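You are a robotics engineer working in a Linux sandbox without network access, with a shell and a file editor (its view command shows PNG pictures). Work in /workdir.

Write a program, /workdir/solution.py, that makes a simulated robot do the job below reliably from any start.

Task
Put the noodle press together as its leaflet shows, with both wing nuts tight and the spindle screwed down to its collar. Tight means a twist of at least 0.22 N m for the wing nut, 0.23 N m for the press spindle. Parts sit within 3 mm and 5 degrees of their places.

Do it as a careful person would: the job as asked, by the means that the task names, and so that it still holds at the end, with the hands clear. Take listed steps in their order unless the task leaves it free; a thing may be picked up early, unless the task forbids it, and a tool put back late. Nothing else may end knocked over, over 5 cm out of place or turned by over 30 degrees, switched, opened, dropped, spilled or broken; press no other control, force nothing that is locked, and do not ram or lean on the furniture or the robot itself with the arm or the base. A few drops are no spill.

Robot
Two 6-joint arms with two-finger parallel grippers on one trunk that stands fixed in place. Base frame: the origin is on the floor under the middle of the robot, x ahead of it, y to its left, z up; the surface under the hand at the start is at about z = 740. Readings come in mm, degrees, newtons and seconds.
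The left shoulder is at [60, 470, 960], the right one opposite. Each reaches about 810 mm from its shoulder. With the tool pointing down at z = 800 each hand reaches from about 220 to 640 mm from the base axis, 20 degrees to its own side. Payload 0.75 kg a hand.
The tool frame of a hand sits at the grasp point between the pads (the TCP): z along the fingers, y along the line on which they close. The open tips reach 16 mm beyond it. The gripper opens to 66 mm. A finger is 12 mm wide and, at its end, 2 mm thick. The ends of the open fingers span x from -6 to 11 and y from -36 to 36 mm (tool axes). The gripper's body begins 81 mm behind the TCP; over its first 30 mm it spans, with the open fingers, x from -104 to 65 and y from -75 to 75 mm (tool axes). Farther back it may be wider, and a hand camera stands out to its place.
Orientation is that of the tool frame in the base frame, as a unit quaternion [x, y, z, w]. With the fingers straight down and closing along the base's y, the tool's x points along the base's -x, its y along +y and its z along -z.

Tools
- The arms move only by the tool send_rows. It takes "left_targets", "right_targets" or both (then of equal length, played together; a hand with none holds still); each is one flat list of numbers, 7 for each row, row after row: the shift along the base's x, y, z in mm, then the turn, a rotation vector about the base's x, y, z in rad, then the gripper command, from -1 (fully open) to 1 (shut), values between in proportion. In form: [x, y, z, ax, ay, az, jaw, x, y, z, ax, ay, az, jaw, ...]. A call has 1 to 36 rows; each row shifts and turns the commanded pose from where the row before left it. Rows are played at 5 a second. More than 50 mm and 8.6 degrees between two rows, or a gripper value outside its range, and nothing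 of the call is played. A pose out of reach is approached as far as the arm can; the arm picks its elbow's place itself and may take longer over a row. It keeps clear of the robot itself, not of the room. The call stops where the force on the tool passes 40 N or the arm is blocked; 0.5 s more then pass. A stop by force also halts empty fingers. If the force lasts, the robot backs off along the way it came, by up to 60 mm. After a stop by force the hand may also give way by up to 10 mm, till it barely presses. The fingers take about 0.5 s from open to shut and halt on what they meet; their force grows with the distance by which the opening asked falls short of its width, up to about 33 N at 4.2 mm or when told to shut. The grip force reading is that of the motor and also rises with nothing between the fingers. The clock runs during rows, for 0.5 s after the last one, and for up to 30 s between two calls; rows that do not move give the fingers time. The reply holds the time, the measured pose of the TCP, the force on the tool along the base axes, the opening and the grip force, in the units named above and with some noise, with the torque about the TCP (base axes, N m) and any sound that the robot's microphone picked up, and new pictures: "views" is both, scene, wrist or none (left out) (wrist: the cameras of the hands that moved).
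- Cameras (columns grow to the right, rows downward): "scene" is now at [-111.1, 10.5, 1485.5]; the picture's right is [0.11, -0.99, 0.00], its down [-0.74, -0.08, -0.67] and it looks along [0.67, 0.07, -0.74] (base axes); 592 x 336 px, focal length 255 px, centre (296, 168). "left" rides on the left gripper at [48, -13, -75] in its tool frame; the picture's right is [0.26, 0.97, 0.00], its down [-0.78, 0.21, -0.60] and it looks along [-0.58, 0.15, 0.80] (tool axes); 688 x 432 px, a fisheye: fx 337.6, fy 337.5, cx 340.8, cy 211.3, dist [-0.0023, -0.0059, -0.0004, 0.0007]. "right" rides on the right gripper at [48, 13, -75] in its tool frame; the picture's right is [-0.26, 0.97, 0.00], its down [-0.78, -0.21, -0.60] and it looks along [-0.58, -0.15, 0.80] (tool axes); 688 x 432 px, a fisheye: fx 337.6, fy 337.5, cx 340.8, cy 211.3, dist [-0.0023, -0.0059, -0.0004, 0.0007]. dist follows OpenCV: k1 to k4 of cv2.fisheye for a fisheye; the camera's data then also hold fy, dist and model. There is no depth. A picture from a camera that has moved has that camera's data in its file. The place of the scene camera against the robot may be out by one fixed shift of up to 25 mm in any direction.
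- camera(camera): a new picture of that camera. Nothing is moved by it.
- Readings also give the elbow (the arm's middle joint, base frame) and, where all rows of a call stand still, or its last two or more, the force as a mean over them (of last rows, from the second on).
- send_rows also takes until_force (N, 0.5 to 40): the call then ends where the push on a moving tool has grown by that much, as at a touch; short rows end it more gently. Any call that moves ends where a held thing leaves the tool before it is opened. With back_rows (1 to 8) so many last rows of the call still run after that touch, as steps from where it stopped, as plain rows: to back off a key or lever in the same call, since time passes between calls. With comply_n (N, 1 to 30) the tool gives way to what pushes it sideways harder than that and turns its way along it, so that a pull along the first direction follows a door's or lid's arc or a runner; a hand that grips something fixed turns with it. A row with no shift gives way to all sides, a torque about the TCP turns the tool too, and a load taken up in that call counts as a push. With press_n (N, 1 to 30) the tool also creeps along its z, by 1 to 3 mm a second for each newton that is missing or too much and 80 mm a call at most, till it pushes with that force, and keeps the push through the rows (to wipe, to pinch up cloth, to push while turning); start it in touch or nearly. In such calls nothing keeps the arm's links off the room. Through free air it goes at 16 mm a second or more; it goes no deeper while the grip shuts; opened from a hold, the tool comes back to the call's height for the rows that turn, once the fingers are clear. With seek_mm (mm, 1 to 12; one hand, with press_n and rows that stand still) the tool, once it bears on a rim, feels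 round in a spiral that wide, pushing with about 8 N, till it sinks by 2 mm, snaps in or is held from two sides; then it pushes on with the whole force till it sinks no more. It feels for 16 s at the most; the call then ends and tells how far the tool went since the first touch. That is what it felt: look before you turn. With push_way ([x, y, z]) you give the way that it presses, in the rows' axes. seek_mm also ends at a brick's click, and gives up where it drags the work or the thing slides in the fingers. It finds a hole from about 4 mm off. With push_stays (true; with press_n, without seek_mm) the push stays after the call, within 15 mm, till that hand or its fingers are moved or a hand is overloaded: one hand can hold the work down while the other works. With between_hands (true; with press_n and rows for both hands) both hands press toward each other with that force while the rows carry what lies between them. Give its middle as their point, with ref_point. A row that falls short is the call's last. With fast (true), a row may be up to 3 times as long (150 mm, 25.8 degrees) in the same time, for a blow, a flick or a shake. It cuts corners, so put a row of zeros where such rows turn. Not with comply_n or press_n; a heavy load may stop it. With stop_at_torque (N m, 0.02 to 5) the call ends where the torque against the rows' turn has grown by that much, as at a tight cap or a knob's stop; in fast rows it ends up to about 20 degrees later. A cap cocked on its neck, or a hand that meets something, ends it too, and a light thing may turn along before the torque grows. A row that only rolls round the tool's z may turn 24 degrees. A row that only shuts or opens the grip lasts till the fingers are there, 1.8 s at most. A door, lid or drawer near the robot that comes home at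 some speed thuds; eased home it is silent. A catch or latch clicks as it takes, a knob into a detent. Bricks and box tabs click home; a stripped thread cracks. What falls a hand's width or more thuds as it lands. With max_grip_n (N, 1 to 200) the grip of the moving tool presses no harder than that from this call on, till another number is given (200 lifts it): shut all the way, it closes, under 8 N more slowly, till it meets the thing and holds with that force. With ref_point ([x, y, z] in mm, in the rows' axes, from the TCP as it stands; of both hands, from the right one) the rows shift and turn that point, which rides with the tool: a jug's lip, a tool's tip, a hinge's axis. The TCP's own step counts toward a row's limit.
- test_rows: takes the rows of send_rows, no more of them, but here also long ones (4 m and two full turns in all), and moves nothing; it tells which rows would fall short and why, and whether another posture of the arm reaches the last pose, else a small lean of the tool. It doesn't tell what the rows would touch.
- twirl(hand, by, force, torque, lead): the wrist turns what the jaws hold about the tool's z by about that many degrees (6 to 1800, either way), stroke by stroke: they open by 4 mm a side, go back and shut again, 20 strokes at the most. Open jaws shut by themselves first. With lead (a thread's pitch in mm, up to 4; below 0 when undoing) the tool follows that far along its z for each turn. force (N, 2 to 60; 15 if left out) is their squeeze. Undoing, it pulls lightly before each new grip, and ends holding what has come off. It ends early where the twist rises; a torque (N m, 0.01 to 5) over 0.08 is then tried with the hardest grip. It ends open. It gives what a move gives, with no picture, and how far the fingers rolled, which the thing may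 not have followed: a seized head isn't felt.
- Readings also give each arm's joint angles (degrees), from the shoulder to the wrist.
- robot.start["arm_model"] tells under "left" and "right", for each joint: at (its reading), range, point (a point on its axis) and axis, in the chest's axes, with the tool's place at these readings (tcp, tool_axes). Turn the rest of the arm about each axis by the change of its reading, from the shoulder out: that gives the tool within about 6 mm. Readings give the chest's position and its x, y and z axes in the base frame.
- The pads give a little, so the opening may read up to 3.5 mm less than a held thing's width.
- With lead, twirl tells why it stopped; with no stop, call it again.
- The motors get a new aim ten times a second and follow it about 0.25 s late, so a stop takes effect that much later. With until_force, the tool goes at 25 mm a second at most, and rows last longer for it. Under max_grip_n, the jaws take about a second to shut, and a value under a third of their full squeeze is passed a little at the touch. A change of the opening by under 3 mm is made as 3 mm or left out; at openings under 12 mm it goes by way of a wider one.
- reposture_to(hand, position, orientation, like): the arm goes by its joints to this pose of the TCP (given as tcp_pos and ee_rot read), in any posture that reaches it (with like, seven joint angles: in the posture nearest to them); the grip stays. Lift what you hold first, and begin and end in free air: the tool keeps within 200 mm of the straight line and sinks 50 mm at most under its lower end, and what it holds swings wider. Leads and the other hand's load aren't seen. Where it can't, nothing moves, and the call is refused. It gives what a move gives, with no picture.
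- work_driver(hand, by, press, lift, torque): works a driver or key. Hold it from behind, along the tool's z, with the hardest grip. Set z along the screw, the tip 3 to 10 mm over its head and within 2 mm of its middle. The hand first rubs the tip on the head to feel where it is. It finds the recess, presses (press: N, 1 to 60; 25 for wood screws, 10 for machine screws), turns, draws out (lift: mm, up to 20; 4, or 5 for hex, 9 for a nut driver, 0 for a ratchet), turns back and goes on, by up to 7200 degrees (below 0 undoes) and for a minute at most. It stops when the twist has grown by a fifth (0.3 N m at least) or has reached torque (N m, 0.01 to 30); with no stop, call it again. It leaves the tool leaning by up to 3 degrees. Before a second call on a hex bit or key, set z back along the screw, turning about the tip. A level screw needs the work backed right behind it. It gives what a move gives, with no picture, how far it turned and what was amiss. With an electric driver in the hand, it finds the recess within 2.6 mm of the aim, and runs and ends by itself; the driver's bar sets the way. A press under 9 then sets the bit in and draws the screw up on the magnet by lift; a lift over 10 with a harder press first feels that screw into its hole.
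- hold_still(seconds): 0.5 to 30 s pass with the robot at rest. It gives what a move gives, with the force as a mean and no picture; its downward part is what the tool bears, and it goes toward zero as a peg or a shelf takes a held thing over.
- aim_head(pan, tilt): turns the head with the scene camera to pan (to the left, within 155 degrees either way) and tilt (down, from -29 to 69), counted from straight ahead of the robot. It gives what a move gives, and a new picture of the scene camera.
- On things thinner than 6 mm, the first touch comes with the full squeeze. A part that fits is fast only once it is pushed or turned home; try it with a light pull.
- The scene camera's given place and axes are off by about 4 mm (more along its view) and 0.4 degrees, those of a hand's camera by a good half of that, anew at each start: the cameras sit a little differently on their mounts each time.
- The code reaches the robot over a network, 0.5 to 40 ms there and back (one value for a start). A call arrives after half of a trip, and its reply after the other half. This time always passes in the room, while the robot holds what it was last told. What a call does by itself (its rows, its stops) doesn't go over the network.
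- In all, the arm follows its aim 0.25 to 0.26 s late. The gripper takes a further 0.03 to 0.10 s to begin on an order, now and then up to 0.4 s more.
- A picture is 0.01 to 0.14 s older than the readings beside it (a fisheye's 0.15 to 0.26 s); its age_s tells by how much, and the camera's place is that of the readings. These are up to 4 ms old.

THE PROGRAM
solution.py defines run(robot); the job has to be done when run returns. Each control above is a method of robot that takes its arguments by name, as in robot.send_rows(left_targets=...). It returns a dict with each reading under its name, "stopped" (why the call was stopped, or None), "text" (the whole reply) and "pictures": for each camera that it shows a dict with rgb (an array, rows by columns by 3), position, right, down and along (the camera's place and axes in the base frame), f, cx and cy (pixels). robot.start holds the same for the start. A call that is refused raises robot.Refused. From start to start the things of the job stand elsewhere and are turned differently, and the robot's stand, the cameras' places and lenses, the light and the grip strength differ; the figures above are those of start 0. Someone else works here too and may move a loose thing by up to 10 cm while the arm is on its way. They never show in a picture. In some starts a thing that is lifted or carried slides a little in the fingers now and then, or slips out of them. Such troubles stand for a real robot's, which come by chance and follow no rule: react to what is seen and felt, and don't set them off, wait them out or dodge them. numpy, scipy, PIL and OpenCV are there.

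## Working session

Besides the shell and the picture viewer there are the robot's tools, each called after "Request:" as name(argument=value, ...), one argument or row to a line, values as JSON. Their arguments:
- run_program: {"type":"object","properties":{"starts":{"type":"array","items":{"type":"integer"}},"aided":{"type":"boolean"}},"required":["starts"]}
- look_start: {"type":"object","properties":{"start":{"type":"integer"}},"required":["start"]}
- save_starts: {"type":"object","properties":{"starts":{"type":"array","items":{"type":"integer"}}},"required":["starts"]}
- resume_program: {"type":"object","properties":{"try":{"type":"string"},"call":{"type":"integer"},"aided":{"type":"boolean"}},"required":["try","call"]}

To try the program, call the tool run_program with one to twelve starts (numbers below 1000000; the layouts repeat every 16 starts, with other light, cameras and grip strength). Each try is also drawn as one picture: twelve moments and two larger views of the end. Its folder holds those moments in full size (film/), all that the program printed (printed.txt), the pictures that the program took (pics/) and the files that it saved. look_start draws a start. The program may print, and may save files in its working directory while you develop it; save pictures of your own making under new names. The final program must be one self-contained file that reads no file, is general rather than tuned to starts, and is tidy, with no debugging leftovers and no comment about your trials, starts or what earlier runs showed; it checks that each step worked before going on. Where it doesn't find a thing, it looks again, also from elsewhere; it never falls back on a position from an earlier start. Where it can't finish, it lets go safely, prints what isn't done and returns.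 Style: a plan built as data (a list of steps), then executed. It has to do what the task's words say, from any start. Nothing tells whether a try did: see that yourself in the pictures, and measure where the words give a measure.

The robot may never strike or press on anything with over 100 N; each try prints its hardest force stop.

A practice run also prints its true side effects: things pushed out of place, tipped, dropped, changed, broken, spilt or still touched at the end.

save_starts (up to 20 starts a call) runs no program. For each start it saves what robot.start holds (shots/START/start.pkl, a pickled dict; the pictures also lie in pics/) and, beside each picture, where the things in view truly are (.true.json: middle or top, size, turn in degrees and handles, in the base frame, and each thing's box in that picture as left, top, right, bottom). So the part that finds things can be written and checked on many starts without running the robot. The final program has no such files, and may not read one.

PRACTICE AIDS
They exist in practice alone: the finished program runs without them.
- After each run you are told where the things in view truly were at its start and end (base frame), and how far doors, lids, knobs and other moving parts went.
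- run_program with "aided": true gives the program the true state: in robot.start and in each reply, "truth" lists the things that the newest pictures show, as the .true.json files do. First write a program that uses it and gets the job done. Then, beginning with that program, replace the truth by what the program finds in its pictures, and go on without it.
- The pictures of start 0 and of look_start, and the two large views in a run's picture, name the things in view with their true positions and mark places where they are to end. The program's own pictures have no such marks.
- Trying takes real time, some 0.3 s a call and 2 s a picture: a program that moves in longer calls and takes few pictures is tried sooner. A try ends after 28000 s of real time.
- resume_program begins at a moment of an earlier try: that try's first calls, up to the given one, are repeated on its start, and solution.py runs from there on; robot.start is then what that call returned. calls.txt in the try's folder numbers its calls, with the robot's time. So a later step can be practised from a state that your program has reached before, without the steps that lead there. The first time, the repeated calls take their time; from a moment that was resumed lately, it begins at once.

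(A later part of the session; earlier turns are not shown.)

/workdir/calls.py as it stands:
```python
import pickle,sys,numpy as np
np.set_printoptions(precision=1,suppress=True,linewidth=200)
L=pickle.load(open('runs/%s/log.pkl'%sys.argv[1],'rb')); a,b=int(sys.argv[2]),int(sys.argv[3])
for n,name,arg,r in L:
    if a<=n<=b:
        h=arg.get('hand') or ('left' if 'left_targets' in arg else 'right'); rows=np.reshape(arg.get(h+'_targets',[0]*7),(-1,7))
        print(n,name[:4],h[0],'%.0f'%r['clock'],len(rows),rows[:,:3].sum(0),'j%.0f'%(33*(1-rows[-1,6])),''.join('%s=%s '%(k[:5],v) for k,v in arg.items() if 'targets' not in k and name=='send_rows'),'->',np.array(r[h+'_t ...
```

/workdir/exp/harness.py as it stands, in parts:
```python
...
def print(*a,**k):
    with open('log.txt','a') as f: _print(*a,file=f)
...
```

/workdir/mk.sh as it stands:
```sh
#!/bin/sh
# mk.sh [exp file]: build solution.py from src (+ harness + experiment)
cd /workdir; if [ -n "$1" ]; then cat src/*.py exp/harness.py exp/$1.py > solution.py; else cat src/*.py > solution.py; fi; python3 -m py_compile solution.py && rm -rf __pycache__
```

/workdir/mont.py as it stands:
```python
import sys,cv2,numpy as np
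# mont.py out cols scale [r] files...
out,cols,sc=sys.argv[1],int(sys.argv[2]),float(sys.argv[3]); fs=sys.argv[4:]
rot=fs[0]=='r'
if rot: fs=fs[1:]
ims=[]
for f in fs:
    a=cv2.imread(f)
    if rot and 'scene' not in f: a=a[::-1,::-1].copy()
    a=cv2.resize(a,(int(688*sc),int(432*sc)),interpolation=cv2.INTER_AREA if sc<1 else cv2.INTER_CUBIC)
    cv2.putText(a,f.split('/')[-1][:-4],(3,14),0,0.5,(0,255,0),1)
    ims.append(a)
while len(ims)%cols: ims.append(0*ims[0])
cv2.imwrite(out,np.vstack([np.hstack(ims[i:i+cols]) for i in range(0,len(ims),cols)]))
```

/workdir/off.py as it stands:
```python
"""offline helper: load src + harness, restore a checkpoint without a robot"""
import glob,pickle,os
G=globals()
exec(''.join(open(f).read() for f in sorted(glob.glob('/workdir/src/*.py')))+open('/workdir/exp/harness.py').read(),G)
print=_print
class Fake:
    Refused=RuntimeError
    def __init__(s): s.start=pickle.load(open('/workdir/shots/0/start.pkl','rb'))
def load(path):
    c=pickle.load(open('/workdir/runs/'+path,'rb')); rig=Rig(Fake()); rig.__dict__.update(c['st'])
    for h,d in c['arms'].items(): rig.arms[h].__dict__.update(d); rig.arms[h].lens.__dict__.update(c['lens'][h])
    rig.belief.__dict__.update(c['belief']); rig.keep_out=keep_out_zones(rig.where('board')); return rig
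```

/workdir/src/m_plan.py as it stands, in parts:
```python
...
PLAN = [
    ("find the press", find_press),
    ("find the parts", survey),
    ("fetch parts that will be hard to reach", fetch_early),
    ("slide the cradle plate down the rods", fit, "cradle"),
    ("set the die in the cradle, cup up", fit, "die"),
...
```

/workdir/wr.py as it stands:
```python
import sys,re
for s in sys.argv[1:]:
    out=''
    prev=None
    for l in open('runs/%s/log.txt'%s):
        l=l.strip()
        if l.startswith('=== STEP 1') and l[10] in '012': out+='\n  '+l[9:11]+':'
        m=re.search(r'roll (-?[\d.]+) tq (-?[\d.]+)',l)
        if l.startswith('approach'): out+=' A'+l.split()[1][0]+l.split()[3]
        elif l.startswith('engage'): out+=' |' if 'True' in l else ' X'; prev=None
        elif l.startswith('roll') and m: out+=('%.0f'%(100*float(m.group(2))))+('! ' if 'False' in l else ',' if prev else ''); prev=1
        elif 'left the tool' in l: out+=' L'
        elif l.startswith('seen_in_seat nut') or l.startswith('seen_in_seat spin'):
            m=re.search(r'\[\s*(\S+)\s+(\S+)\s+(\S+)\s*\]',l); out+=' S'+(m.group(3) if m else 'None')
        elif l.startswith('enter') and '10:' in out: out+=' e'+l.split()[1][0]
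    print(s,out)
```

```bash
cd /workdir && grep -l "not where it was" runs/03[4-8]*/log.txt; grep -c "examine .* False" runs/038*/log.txt | tr '\n' ' '; grep -v "look\|settle" runs/038_start27/log.txt | sed -n '/STEP 1 /,/STEP 2/p' | cut -c1-110 | grep -v "^ *hunt" | tail -14; grep -h "([0-9][0-9]*s)" runs/038*/log.txt | awk '{n=$NF; gsub(/[(s)]/,"",n); t[$1]+=n; c[$1]++} END{for(k in t) print k,c[k],t[k]}' | tr '\n' ';'
```

```text
runs/034_start11/log.txt
runs/038_start16/log.txt:0 runs/038_start17/log.txt:0 runs/038_start18/log.txt:0 runs/038_start19/log.txt:0 runs/038_start21/log.txt:0 runs/038_start22/log.txt:0 runs/038_start24/log.txt:0 runs/038_start27/log.txt:2 runs/038_start28/log.txt:0 runs/038_start29/log.txt:0 runs/038_start30/log.txt:0 runs/038_start31/log.txt:0     lay stand at[ 528 -166  775] t0 err[ 0.6 -0.8  0.1] y-90 t0 dz2.0 
    lay bar at[433 340 760] t0 err[ 0.7 -0.1  0.1] y-90 t0 dz1.5 
    lay cradle at[323 373 759] t0 err[ 0.4 -0.1  0.1] y95 t0 dz2.5 
    lay die at[304  92 764] t0 err[ 0.4 -0.2  0. ] y-161 t0 dz1.5 
    lay barrel at[568 407 790] t0 err[ 0.5 -0.6  0.6] y-42 t0 dz3.0 
    lay piston at[398 514 761] t90 err[ 0.9 -1.3  0.7] y-176 t91 dz1.6 
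    lay nut left at[427 -46 761] t88 err[ 0.1 -0.7  0.5] y176 t90 dz1.2 
    examine nut right False (39s)
    examine nut right False (4s)
    lay nut right at[280 -47 751] t80 err[-0.6  0.2  0.7] y60 t79 dz3.2 
    examine nut right True (6s)
=== END 1 True 210 s sim 2033 real
CHECKPOINT 02 call 53 clock 228.3
=== STEP 2 fetch parts that will be hard to reach
plan_carry 7 36;easiest 1 46;enter 1 37;examine 18 138;hunt 115 1819;lower 1 35;seen_in_seat 1 3;take 2 70;
```

```bash
cd /workdir && ./mk.sh full
```

```text
(no output)
```

Request:
run_program(
  starts=[32,35,40,44,47,38],
  aided=true,
)

```text
start 32: the program ran to its end; ended at 2985 s after 797 calls; force stops 1, the hardest at 40 N; side effects: none; picture: runs/039_start32/film.png
truly, at the start (base frame, mm): cradle plate middle [319.0, 354.0, 759.0], turned -107.0 degrees; noodle die middle [558.0, 207.0, 764.0], turned 111.0 degrees; press barrel middle [493.0, 360.0, 789.0], turned -16.0 degrees; piston middle [487.0, 434.0, 769.0], turned 5.0 degrees; spacer sleeve middle [527.0, -157.0, 807.0], turned -90.0 degrees; spacer sleeve middle [527.0, -207.0, 807.0], turned -90.0 degrees; cross bar middle [432.0, 290.0, 760.0], turned -90.0 degrees; wing nut middle [341.0, -124.0, 761.0], turned 100.0 degrees; wing nut middle [614.0, -258.0, 761.0], turned -21.0 degrees; press spindle middle [527.0, -265.0, 803.0], turned 0.0 degrees; press base middle [457.0, 40.0, 857.0], turned -90.0 degrees; noodle press board middle [457.0, 40.0, 746.0], turned -90.0 degrees; drying stand middle [527.0, -215.0, 775.0], turned -90.0 degrees
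truly, at the end (base frame, mm): cradle plate middle [457.0, 39.0, 834.0], turned 90.0 degrees; noodle die middle [457.0, 39.0, 845.0], turned 178.0 degrees; press barrel middle [457.0, 38.0, 881.0], turned 120.0 degrees; piston middle [456.0, 38.0, 872.0], turned -160.0 degrees; spacer sleeve middle [527.0, -157.0, 807.0], turned -90.0 degrees; spacer sleeve middle [527.0, -207.0, 807.0], turned -90.0 degrees; cross bar middle [432.0, 290.0, 760.0], turned -90.0 degrees; wing nut middle [342.0, -127.0, 760.0], turned 100.0 degrees; wing nut middle [617.0, -259.0, 760.0], turned -20.0 degrees; press spindle middle [527.0, -265.0, 803.0], turned 0.0 degrees; drying stand middle [527.0, -215.0, 775.0], turned -90.0 degrees; staff t-shirt middle [624.0, 573.0, 784.0], its own corners (two of the hem, then the upper outer ends) [[530.0, 564.0, 744.0], [634.0, 592.0, 742.0], [543.0, 443.0, 752.0], [554.0, 632.0, 741.0]], the middle of its top edge [735.0, 540.0, 745.0], 12% lying open
 [4 #121 the fingers missed the die]
 [4 #143 the fingers missed the die]
 [6 #322 the piston is nowhere to be seen]
 [6 #383 the piston is nowhere to be seen]
 [6 #457 the piston is nowhere to be seen]
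 [6 #521 the piston is nowhere to be seen]
 [6 #593 the piston is nowhere to be seen]
 [6 #664 the piston is nowhere to be seen]
 [6 #732 the piston is nowhere to be seen]
 [6 #796 the piston is nowhere to be seen]
FAILED at step 6
sim s by step 0:19 1:202 2:0 3:144 4:228 5:133 6:2249
real 3199 s, cpu 509, calls 797

start 35: the program ran to its end; ended at 2184 s after 741 calls; force stops 0; side effects: none; picture: runs/039_start35/film.png
truly, at the start (base frame, mm): cradle plate middle [276.0, 287.0, 759.0], turned -110.0 degrees; noodle die middle [256.0, -68.0, 764.0], turned 1.0 degrees; press barrel middle [443.0, 227.0, 789.0], turned -14.0 degrees; piston middle [438.0, 337.0, 781.0], turned 103.0 degrees; spacer sleeve middle [477.0, -207.0, 807.0], turned -90.0 degrees; spacer sleeve middle [477.0, -257.0, 807.0], turned -90.0 degrees; cross bar middle [375.0, 318.0, 760.0], turned 86.0 degrees; wing nut middle [221.0, 31.0, 748.0], turned -109.0 degrees; wing nut middle [394.0, -243.0, 761.0], turned -118.0 degrees; press spindle middle [477.0, -315.0, 803.0], turned 0.0 degrees; press base middle [407.0, -10.0, 857.0], turned -90.0 degrees; noodle press board middle [407.0, -10.0, 746.0], turned -90.0 degrees; drying stand middle [477.0, -265.0, 775.0], turned -90.0 degrees; noodle press leaflet middle [722.0, -20.0, 873.0], turned -91.0 degrees
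truly, at the end (base frame, mm): cradle plate middle [408.0, -10.0, 834.0], turned 90.0 degrees; noodle die middle [409.0, -11.0, 845.0], turned -134.0 degrees; press barrel middle [408.0, -12.0, 881.0], turned 166.0 degrees; piston middle [407.0, -12.0, 872.0], turned 126.0 degrees; spacer sleeve middle [407.0, 59.0, 886.0], turned 17.0 degrees; spacer sleeve middle [406.0, -80.0, 886.0], turned 45.0 degrees; cross bar middle [406.0, -9.0, 939.0], turned -90.0 degrees; wing nut middle [407.0, 60.0, 958.0], turned -53.0 degrees; wing nut middle [407.0, -80.0, 958.0], turned -170.0 degrees; press spindle middle [406.0, -9.0, 950.0], turned 35.0 degrees; drying stand middle [477.0, -265.0, 775.0], turned -90.0 degrees; staff t-shirt middle [574.0, 523.0, 784.0], its own corners (two of the hem, then the upper outer ends) [[480.0, 514.0, 744.0], [584.0, 542.0, 742.0], [493.0, 393.0, 752.0], [504.0, 582.0, 741.0]], the middle of its top edge [685.0, 490.0, 745.0], 12% lying open
sim s by step 0:19 1:55 2:0 3:155 4:89 5:179 6:100 7:128 8:111 9:126 10:439 11:337 12:441
real 3165 s, cpu 164, calls 741

start 40: the program ran to its end; ended at 2180 s after 745 calls; force stops 0; side effects: none; picture: runs/039_start40/film.png
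truly, at the start (base frame, mm): cradle plate middle [292.0, 140.0, 759.0], turned -90.0 degrees; noodle die middle [537.0, 38.0, 764.0], turned -10.0 degrees; press barrel middle [484.0, 134.0, 789.0], turned 24.0 degrees; piston middle [477.0, 240.0, 781.0], turned -105.0 degrees; spacer sleeve middle [477.0, -307.0, 807.0], turned -90.0 degrees; spacer sleeve middle [477.0, -357.0, 807.0], turned -90.0 degrees; cross bar middle [382.0, 140.0, 760.0], turned -90.0 degrees; wing nut middle [412.0, -310.0, 761.0], turned -55.0 degrees; wing nut middle [504.0, -188.0, 761.0], turned -52.0 degrees; press spindle middle [477.0, -415.0, 803.0], turned 0.0 degrees; press base middle [407.0, -110.0, 857.0], turned -90.0 degrees; noodle press board middle [407.0, -110.0, 746.0], turned -90.0 degrees; drying stand middle [477.0, -365.0, 775.0], turned -90.0 degrees; noodle press leaflet middle [707.0, -94.0, 873.0], turned -90.0 degrees
truly, at the end (base frame, mm): cradle plate middle [407.0, -109.0, 834.0], turned -90.0 degrees; noodle die middle [408.0, -109.0, 845.0], turned -101.0 degrees; press barrel middle [408.0, -110.0, 881.0], turned 8.0 degrees; piston middle [408.0, -110.0, 872.0], turned 150.0 degrees; spacer sleeve middle [408.0, -40.0, 886.0], turned -166.0 degrees; spacer sleeve middle [408.0, -180.0, 886.0], turned 60.0 degrees; cross bar middle [407.0, -110.0, 939.0], turned -90.0 degrees; wing nut middle [407.0, -180.0, 958.0], turned -156.0 degrees; wing nut middle [407.0, -40.0, 958.0], turned -34.0 degrees; press spindle middle [407.0, -110.0, 950.0], turned -52.0 degrees; drying stand middle [476.0, -366.0, 775.0], turned -90.0 degrees; staff t-shirt middle [574.0, 422.0, 784.0], its own corners (two of the hem, then the upper outer ends) [[480.0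, 414.0, 744.0], [584.0, 441.0, 742.0], [493.0, 293.0, 752.0], [504.0, 482.0, 741.0]], the middle of its top edge [685.0, 390.0, 745.0], 12% lying open; folded staff t-shirt middle [407.0, 681.0, 769.0], turned -89.0 degrees; folded staff t-shirt middle [402.0, 675.0, 750.0], turned -91.0 degrees; press base middle [407.0, -110.0, 857.0], turned -90.0 degrees
sim s by step 0:20 1:56 2:0 3:164 4:136 5:97 6:119 7:126 8:114 9:93 10:445 11:363 12:436
real 3131 s, cpu 162, calls 745

start 44: the program ran to its end; ended at 2212 s after 769 calls; force stops 0; side effects: none; picture: runs/039_start44/film.png
truly, at the start (base frame, mm): cradle plate middle [292.0, 240.0, 759.0], turned -90.0 degrees; noodle die middle [539.0, 111.0, 764.0], turned -5.0 degrees; press barrel middle [452.0, 218.0, 789.0], turned 53.0 degrees; piston middle [437.0, 424.0, 760.0], turned -4.0 degrees; spacer sleeve middle [477.0, -207.0, 807.0], turned -90.0 degrees; spacer sleeve middle [477.0, -257.0, 807.0], turned -90.0 degrees; cross bar middle [477.0, 291.0, 760.0], turned -1.0 degrees; wing nut middle [364.0, -188.0, 761.0], turned -166.0 degrees; wing nut middle [314.0, -94.0, 761.0], turned -64.0 degrees; press spindle middle [477.0, -315.0, 803.0], turned 0.0 degrees; press base middle [407.0, -10.0, 857.0], turned -90.0 degrees; noodle press board middle [407.0, -10.0, 746.0], turned -90.0 degrees; drying stand middle [477.0, -265.0, 775.0], turned -90.0 degrees; noodle press leaflet middle [732.0, -23.0, 873.0], turned -87.0 degrees
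truly, at the end (base frame, mm): cradle plate middle [408.0, -11.0, 834.0], turned 90.0 degrees; noodle die middle [407.0, -10.0, 845.0], turned 71.0 degrees; press barrel middle [406.0, -10.0, 881.0], turned -125.0 degrees; piston middle [407.0, -10.0, 872.0], turned -153.0 degrees; spacer sleeve middle [407.0, 61.0, 886.0], turned 21.0 degrees; spacer sleeve middle [406.0, -79.0, 886.0], turned 43.0 degrees; cross bar middle [406.0, -10.0, 939.0], turned -90.0 degrees; wing nut middle [407.0, -80.0, 958.0], turned 116.0 degrees; wing nut middle [407.0, 60.0, 958.0], turned 86.0 degrees; press spindle middle [406.0, -10.0, 950.0], turned 65.0 degrees; drying stand middle [478.0, -265.0, 775.0], turned -91.0 degrees; staff t-shirt middle [574.0, 523.0, 784.0], its own corners (two of the hem, then the upper outer ends) [[480.0, 514.0, 744.0], [584.0, 542.0, 742.0], [493.0, 393.0, 752.0], [504.0, 582.0, 741.0]], the middle of its top edge [685.0, 490.0, 745.0], 12% lying open
sim s by step 0:18 1:55 2:0 3:137 4:108 5:149 6:212 7:108 8:115 9:127 10:343 11:368 12:467
real 3278 s, cpu 163, calls 769

start 47: the program ran to its end; ended at 2074 s after 711 calls; force stops 0; side effects: none; picture: runs/039_start47/film.png
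truly, at the start (base frame, mm): cradle plate middle [292.0, 339.0, 759.0], turned -99.0 degrees; noodle die middle [241.0, 171.0, 764.0], turned -30.0 degrees; press barrel middle [491.0, 299.0, 789.0], turned -90.0 degrees; piston middle [472.0, 369.0, 781.0], turned -135.0 degrees; spacer sleeve middle [477.0, -157.0, 807.0], turned -90.0 degrees; spacer sleeve middle [477.0, -207.0, 807.0], turned -90.0 degrees; cross bar middle [382.0, 290.0, 760.0], turned -90.0 degrees; wing nut middle [224.0, -36.0, 749.0], turned 63.0 degrees; wing nut middle [282.0, 85.0, 761.0], turned 101.0 degrees; press spindle middle [477.0, -265.0, 803.0], turned 0.0 degrees; press base middle [407.0, 40.0, 857.0], turned -90.0 degrees; noodle press board middle [407.0, 40.0, 746.0], turned -90.0 degrees; drying stand middle [477.0, -215.0, 775.0], turned -90.0 degrees; staff t-shirt middle [574.0, 572.0, 784.0], its own corners (two of the hem, then the upper outer ends) [[480.0, 564.0, 744.0], [585.0, 591.0, 742.0], [494.0, 443.0, 752.0], [504.0, 632.0, 741.0]], the middle of its top edge [685.0, 540.0, 745.0], 12% lying open; noodle press leaflet middle [730.0, 10.0, 873.0], turned -101.0 degrees
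truly, at the end (base frame, mm): cradle plate middle [408.0, 39.0, 834.0], turned 90.0 degrees; noodle die middle [408.0, 39.0, 845.0], turned 18.0 degrees; press barrel middle [408.0, 39.0, 881.0], turned 61.0 degrees; piston middle [409.0, 38.0, 872.0], turned 121.0 degrees; spacer sleeve middle [407.0, 111.0, 886.0], turned -75.0 degrees; spacer sleeve middle [406.0, -29.0, 886.0], turned -120.0 degrees; cross bar middle [407.0, 40.0, 939.0], turned 90.0 degrees; wing nut middle [407.0, -30.0, 958.0], turned 160.0 degrees; wing nut middle [407.0, 110.0, 958.0], turned -79.0 degrees; press spindle middle [407.0, 40.0, 950.0], turned 95.0 degrees; drying stand middle [477.0, -215.0, 775.0], turned -90.0 degrees; staff t-shirt middle [574.0, 572.0, 784.0], its own corners (two of the hem, then the upper outer ends) [[480.0, 564.0, 744.0], [585.0, 591.0, 742.0], [494.0, 443.0, 752.0], [504.0, 632.0, 741.0]], the middle of its top edge [685.0, 540.0, 745.0], 12% lying open
 [10 #345 the nut left has slipped out of the fingers]
sim s by step 0:19 1:43 2:0 3:149 4:112 5:93 6:96 7:151 8:140 9:142 10:325 11:362 12:439
real 2980 s, cpu 135, calls 711

start 38: the program ran to its end; ended at 2279 s after 782 calls; force stops 0; side effects: none; picture: runs/039_start38/film.png
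truly, at the start (base frame, mm): cradle plate middle [392.0, 190.0, 759.0], turned -90.0 degrees; noodle die middle [638.0, 237.0, 764.0], turned 146.0 degrees; press barrel middle [524.0, 344.0, 777.0], turned 110.0 degrees; piston middle [562.0, 265.0, 781.0], turned -90.0 degrees; spacer sleeve middle [577.0, -257.0, 807.0], turned -90.0 degrees; spacer sleeve middle [577.0, -307.0, 807.0], turned -90.0 degrees; cross bar middle [482.0, 190.0, 760.0], turned -90.0 degrees; wing nut middle [648.0, -251.0, 761.0], turned 172.0 degrees; press spindle middle [577.0, -365.0, 803.0], turned 0.0 degrees; press base middle [507.0, -60.0, 857.0], turned -90.0 degrees; noodle press board middle [507.0, -60.0, 746.0], turned -90.0 degrees
truly, at the end (base frame, mm): cradle plate middle [507.0, -60.0, 834.0], turned -90.0 degrees; noodle die middle [507.0, -60.0, 845.0], turned 10.0 degrees; press barrel middle [507.0, -61.0, 881.0], turned 140.0 degrees; piston middle [507.0, -60.0, 872.0], turned -45.0 degrees; spacer sleeve middle [508.0, 10.0, 886.0], turned -61.0 degrees; spacer sleeve middle [507.0, -131.0, 886.0], turned -120.0 degrees; cross bar middle [507.0, -61.0, 939.0], turned -90.0 degrees; wing nut middle [507.0, -130.0, 958.0], turned -175.0 degrees; wing nut middle [507.0, 10.0, 958.0], turned 0.0 degrees; press spindle middle [507.0, -61.0, 950.0], turned 53.0 degrees; drying stand middle [577.0, -315.0, 775.0], turned -90.0 degrees
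 [10 #369 the nut left has slipped out of the fingers]
sim s by step 0:21 1:124 2:0 3:99 4:157 5:111 6:98 7:114 8:118 9:92 10:471 11:468 12:402
real 3353 s, cpu 190, calls 782
```

```bash
cd /workdir; grep -v "settle" runs/039_start32/log.txt | sed -n '/STEP 6/,/#27[0-9]/p' | grep -A7 "lower" | cut -c1-190; grep STOPPED runs/039_start32/log.txt | cut -c1-100;  grep -v "settle\|look\|hunt" runs/039_start32/log.txt | sed -n '/STEP 1 /,/STEP 2/p' | cut -c1-90 | tr '\n' ';'; grep -v "hunt" runs/039_start32/log.txt | sed -n '/STEP 4/,/take width/p' | grep -v "look.*board [^|]*$" | cut -c1-170 | sed 's/base.*board[^|]*//'
```

```text
    lower [-0.   0.3 43.8] [-0.4  0.  -0.1] 
 #258 look left | base 0.57/146 z1.3 | board 0.72/31 z0.3
 #261 look left | base 0.58/111 z0.8 | board 0.71/30 z0.6
    seen_in_seat piston None lost 
 #263 look left | base 0.53/141 z0.6 | board 0.71/30 z0.8
 #266 look right | base 0.78/266 z1.2 | board 0.62/40 z0.9
 #268 look scene | base 0.72/57 z0.0 | board 0.73/58 z0.5
    hunt piston 0/0.00[490   8 793] -1/0.22[518 125 772] (4s)
 #120 send_rows STOPPED stopped in row 2 (left hand): the force on the tool passed its limit at 40 N
=== STEP 1 find the parts;    lay stand at[ 528 -216  775] t0 err[ 1.  -0.9  0.2] y-90 t0 dz2.2 ;    lay bar at[432 291 760] t0 err[0.3 0.6 0.2] y-90 t0 dz2.0 ;    lay cradle at[318 355 759] t0 err[-0.5  1.   0.2] y-107 t0 dz2.2 ;    lay die at[559 207 764] t0 err[0.8 0.2 0. ] y111 t0 dz2.0 ;    lay barrel at[493 361 790] t0 err[0.4 1.1 0.7] y-16 t0 dz1.5 ;    lay piston at[488 435 769] t0 err[0.6 1.3 0.1] y5 t0 dz-0.8 ;    lay nut left at[ 341 -124  761] t90 err[0.3 0.4 0.1] y100 t90 dz0.5 ;    examine nut right False ;    examine nut right False ;    lay nut right at[ 613 -259  761] t90 err[-1.  -0.7  0.1] y-21 t90 dz4.0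 ;    examine nut right True (4s);=== END 1 True 202 s sim 417 real;CHECKPOINT 02 call 51 clock 221.5;=== STEP 2 fetch parts that will be hard to reach;=== STEP 4 set the die in the cradle, cup up
    lay die at[558 208 764] t0 err[-0.   0.6  0.1] y111 t0 dz2.0 
    examine die True 
    plan_carry PLAN die l 0.7 fall0 pt[ 0  0 19] w58 take 5/-90 put 5/135 
 #108 look left | | die 0.63/244 z1.3 at[558 207 764] t0 err[-0.1  0.3 -0.3] y111 t0
 #110 look left | | die 0.57/270 z1.2 at[558 208 764] t0 err[-0.   0.5 -0.5] y111 t0
    settle 2.5|1 2.8|2 2.8|-2 1.8|2 1.2|1
    settle 2.8|10 4.1|-4 3.8|11
 #120 send_rows STOPPED stopped in row 2 (left hand): the force on the tool passed its limit at 40 N (the readings are from after the stop); the commanded pose is now the
 [4 #121 the fingers missed the die]
Setback at 'set the die in the cradle, cup up': the fingers missed the die.
    lay die at[571 200 764] t0 err[-0.3  0.4  0. ] y122 t0 dz1.5 
    examine die True 
    plan_carry PLAN die l 0.7 fall0 pt[ 0  0 19] w58 take 5/90 put 5/135 
 #133 look left | | die 0.62/245 z1.1 at[571 201 764] t0 err[-0.4  0.8 -0.2] y122 t0
 #135 look left | | die 0.57/270 z1.1 at[571 201 764] t0 err[-0.4  0.8 -0.4] y122 t0
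    settle 1.9|5 0.9|-1
    settle 1.7|10 9.7|11 10.2|12
 [4 #143 the fingers missed the die]
Setback at 'set the die in the cradle, cup up': the fingers missed the die.
    lay die at[599 184 764] t0 err[0.2 0.4 0.2] y118 t0 dz2.0 
    examine die True 
    plan_carry PLAN die l 0.8 fall0 pt[ 0  0 19] w58 take 55/120 put 55/-180 
 #156 look left | | die 0.42/90 z1.3 at[598 186 764] t0 err[-1.4  2.2 -0.1] y118 t0
 #158 look left | | die 0.50/197 z1.7 at[598 185 764] t0 err[-0.5  1.4 -0.5] y118 t0
    settle 1.9|6 1.6|-0 1.3|0
    take width 57.5 grip off [-0.3  0.  -0.1] [ 0. -0.  0.] 
```

```bash
cd /workdir && python3 calls.py 039_start32 114 120 | cut -c1-120; python3 calls.py 039_start32 136 141| cut -c1-120; python3 mont.py pics/m.png 2 0.9 runs/039_start32/ov258.jpg runs/039_start32/ov261.jpg runs/039_start32/ov110.jpg runs/039_start32/ov135.jpg
```

```text
114 send l 401 10 [-1.1  1.3 -2.1] j66  -> [558.3 207.2 797.6] F [0 1 2] w 66.0 
115 send l 403 6 [  1.1   3.9 -17.2] j66  -> [556.5 205.2 782. ] F [ 1 -1  3] w 66.0 
116 send l 404 5 [ 7.8 -4.4 30.1] j66  -> [557.9 204.5 790.9] F [ 3 -2 -3] w 66.0 
117 send l 407 10 [-10.6   3.  -33.2] j66  -> [554.9 210.5 776.8] F [-3  2  3] w 66.0 
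118 send l 409 10 [ 2.2 -3.4  3.9] j66  -> [560.6 205.5 792. ] F [-1  2 15] w 66.0 
119 send l 411 3 [ 5.2 -0.4 11.5] j0 max_g=200  -> [561.  202.7 792.2] F [-1  2  2] w 0.0 
120 send l 412 3 [ 0.5 -2.9  0.2] j66 max_g=200  -> [563.1 203.2 793.3] F [0 0 0] w 51.0 stopped in row 2 (left hand): t
136 send l 464 10 [-1.1 -4.1 -4.7] j66  -> [570.7 196.4 796.2] F [ 2 -1  2] w 66.0 
137 send l 466 6 [  4.   -2.9 -10.2] j66  -> [572.2 194.5 785.7] F [-3  2  2] w 66.0 
138 send l 468 5 [ 3.8 -2.  26.1] j66  -> [571.6 194.3 791.9] F [ 5 -2 -4] w 66.0 
139 send l 470 10 [ -9.2   5.2 -34.3] j66  -> [574.5 204.4 792.2] F [ 0  3 16] w 66.0 
140 send l 473 10 [ -4.3  -8.7 -10.7] j66  -> [578.8 201.5 793.6] F [ 1  5 25] w 66.0 
141 send l 474 3 [ 6.3  0.7 11.7] j0 max_g=200  -> [574.4 187.3 793.4] F [-11   6  13] w 0.0 
```

View /workdir/pics/m.png

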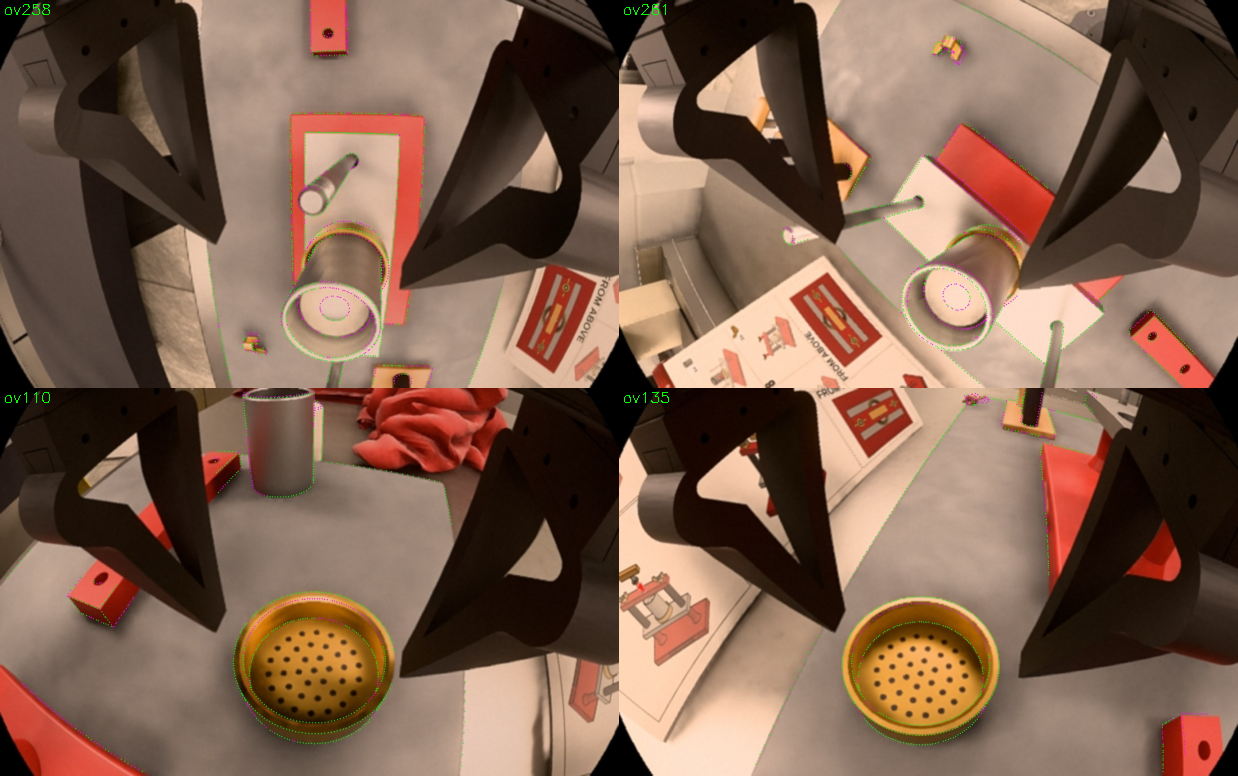

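```bash
cd /workdir && python3 - <<'E'
import glob,re
n=0;out=[]
for f in sorted(glob.glob('runs/03[89]_*/log.txt')):
    S=None
    for l in open(f):
        if 'plan_carry PLAN' in l: S=[]; name=l.split()[2]
        elif S is not None and l.strip().startswith('settle'): S.append(l.split()[1:])
        elif S is not None and ('take width' in l or 'missed' in l):
            n+=1
            if len(S)>1: out.append(name[:3]+':'+' '.join(S[1]))
            S=None
print(n,len(out)); print('; '.join(out))
E
cat dshots.py
```

```text
131 17
cra:2.8|7 2.7|-0 0.3|-1; cra:5.2|10 3.9|-3 0.2|1; bar:2.2|12 3.8|-6 1.8|2; sle:2.1|6 3.3|3 0.3|-1; sle:0.8|7 1.1|-1 0.8|-0; bar:1.9|8 3.2|1 1.0|-0; nut:1.9|6 5.0|-3 1.3|0; die:4.1|13 3.1|1 2.3|4; bar:2.7|5 2.0|2 1.3|0; pis:2.0|9 1.3|-2 0.9|-1; nut:2.2|6 1.3|-1 0.6|1; die:2.8|10 4.1|-4 3.8|11; die:1.7|10 9.7|11 10.2|12; die:1.8|7 1.0|-2 0.5|1; spi:0.5|8 0.7|-1; sle:2.6|8 0.4|1; spi:2.6|8 0.6|-0
import pickle,glob,time
exec(''.join(open(f).read() for f in sorted(glob.glob('/workdir/src/*.py'))))
np.set_printoptions(precision=1,suppress=True,linewidth=200)
H=open('/workdir/exp/harness.py').read(); exec(H[H.index('NAMES='):H.index('DEV=')])
def load(run):
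    out=[]
    for s in pickle.load(open('/workdir/runs/%s/shots.pkl'%run,'rb')):
        v=View(s['picture']); v.pose=s['pose']; v.owner=s['owner']; v.tag=s['tag']; v.truth=s['truth']; v.blockers=[]
        for h,((fore,tool),w) in s['arms'].items():
            upper=pose(shoulder(h),align(Z,fore[:3,3]-shoulder(h)))
            v.blockers+=[(sh,T,2.5) for sh,T in hand_bodies(tool,w)+[(LINK,fore),(LINK,upper)] if h!=v.owner or sh in FINGERS.values()]
        out.append(v)
    return out
def drawn(v,bodies,sc=1,box=None):
    im=cv2.resize(np.clip(v.rgb,0,255).astype('uint8')[...,::-1],None,fx=sc,fy=sc,interpolation=cv2.INTER_CUBIC)
    if bodies:
        e=Edges(v,bodies,step=3.0/max(sc/1.5,1))
        for p in e.uv: cv2.circle(im,tuple(int(x) for x in np.rint((p+0.5)*sc-0.5)),0 if sc<2 else 1,(0,255,0),-1)
    if box is not None:
        u,r=box; im=cv2.getRectSubPix(im,(int(2*r*sc),)*2,tuple(map(float,(u+0.5)*sc)))
    return im if v.owner=='scene' else im[::-1,::-1].copy()
def sheet(ims,cols,path='/workdir/pics/a.png'):
    Hh,W=max(i.shape[0] for i in ims),max(i.shape[1] for i in ims); ims=[np.pad(i,((0,Hh-i.shape[0]),(0,W-i.shape[1]),(0,0))) for i in ims]
    while len(ims)%cols: ims.append(0*ims[0])
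    cv2.imwrite(path,np.vstack([np.hstack(ims[i:i+cols]) for i in range(0,len(ims),cols)]))
def truths(V):
    tt={}; nuts=[]
    for v in V:
        tt.update({k:x for k,x in truth_things(v.truth).items() if not k.startswith('nut')})
        for t in v.truth:
            if t['name']=='wing nut':
                nuts=[n for n in nuts if np.linalg.norm(np.array(t['centre'])-n['centre'])>15]+[t]
    B=tt['base'][1]
    def floor(p):
        q=np.abs(apply(inv(B),p)); return np.where((q[:,0]<170)&(q[:,1]<370),752.,np.where((q[:,0]<230)&(q[:,1]<480),740.,np.nan))
    return tt,nuts,B,floor
import json
def run_views(run):
    """(call, view with the read pose, reply) for each picture of a run"""
    L=pickle.load(open('/workdir/runs/%s/log.pkl'%run,'rb')); files=[f for f in sorted(glob.glob('/workdir/runs/%s/pics/*.png'%run)) if '/000_' not in f]; metas=[json.load(open(f[:-3]+'json')) for f in files]; out=[]
    for n,nm,a,r in L:
        for h,p in r.get('pictures',{}).items():
            k=min(range(len(files)),key=lambda k:np.abs(np.array(metas[k]['position'])-p['position']).sum())
            v=View(dict(p,rgb=cv2.imread(files[k])[...,::-1])); v.owner=h; v.truth=r.get('truth',[])
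            v.blockers=[(sh,T,4) for sh,T in hand_bodies(pose(r[h+'_tcp_pos'],Rotation.from_quat(r[h+'_ee_rot']).as_matrix()),r[h+'_gripper_width'])[1:]] if h!='scene' else []
            out.append((n,v,r))
    return out
def shots(run,only=None):
    """views of a run in the belief's world (new format)"""
    files=[f for f in sorted(glob.glob('/workdir/runs/%s/pics/*.png'%run)) if '/000_' not in f]; metas=[json.load(open(f[:-3]+'json')) for f in files]; out={}
    for s in pickle.load(open('/workdir/runs/%s/shots.pkl'%run,'rb')):
        if only and s['n'] not in only: continue
        p=s['picture']; k=min(range(len(files)),key=lambda k:np.abs(np.array(metas[k]['position'])-p['position']).sum()+50*np.abs(np.array(metas[k]['along'])-p['along']).sum()+0.001*abs(int(files[k].split('/')[-1][:3] if files[k].split('/')[-1][3]=='_' else files[k].split('/')[-1][:4])-s['n']))
        v=View(dict(p,rgb=cv2.imread(files[k])[...,::-1])); v.pose=s['pose']; v.owner=s['owner']; v.truth=s['truth']; v.blockers=[]; v.things=s['things']; v.world=s['world']; v.file=files[k]; v.n=s['n']
        for h,((fore,tool),w) in s['arms'].items():
            upper=pose(shoulder(h),align(Z,fore[:3,3]-shoulder(h)))
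            v.blockers+=[(sh,T,2.5) for sh,T in hand_bodies(tool,w)+[(LINK,fore),(LINK,upper)] if h!=v.owner or sh in FINGERS.values()]
        out[s['n']]=v
    return out
def crop(v,p,r=60,size=240,bodies=()):
    im=drawn(v,bodies,2,(v.project(np.array(p,float)),r)); im=cv2.resize(im,(size,size),interpolation=cv2.INTER_CUBIC); cv2.putText(im,str(v.n),(3,14),0,0.5,(0,255,0),1); return im
```

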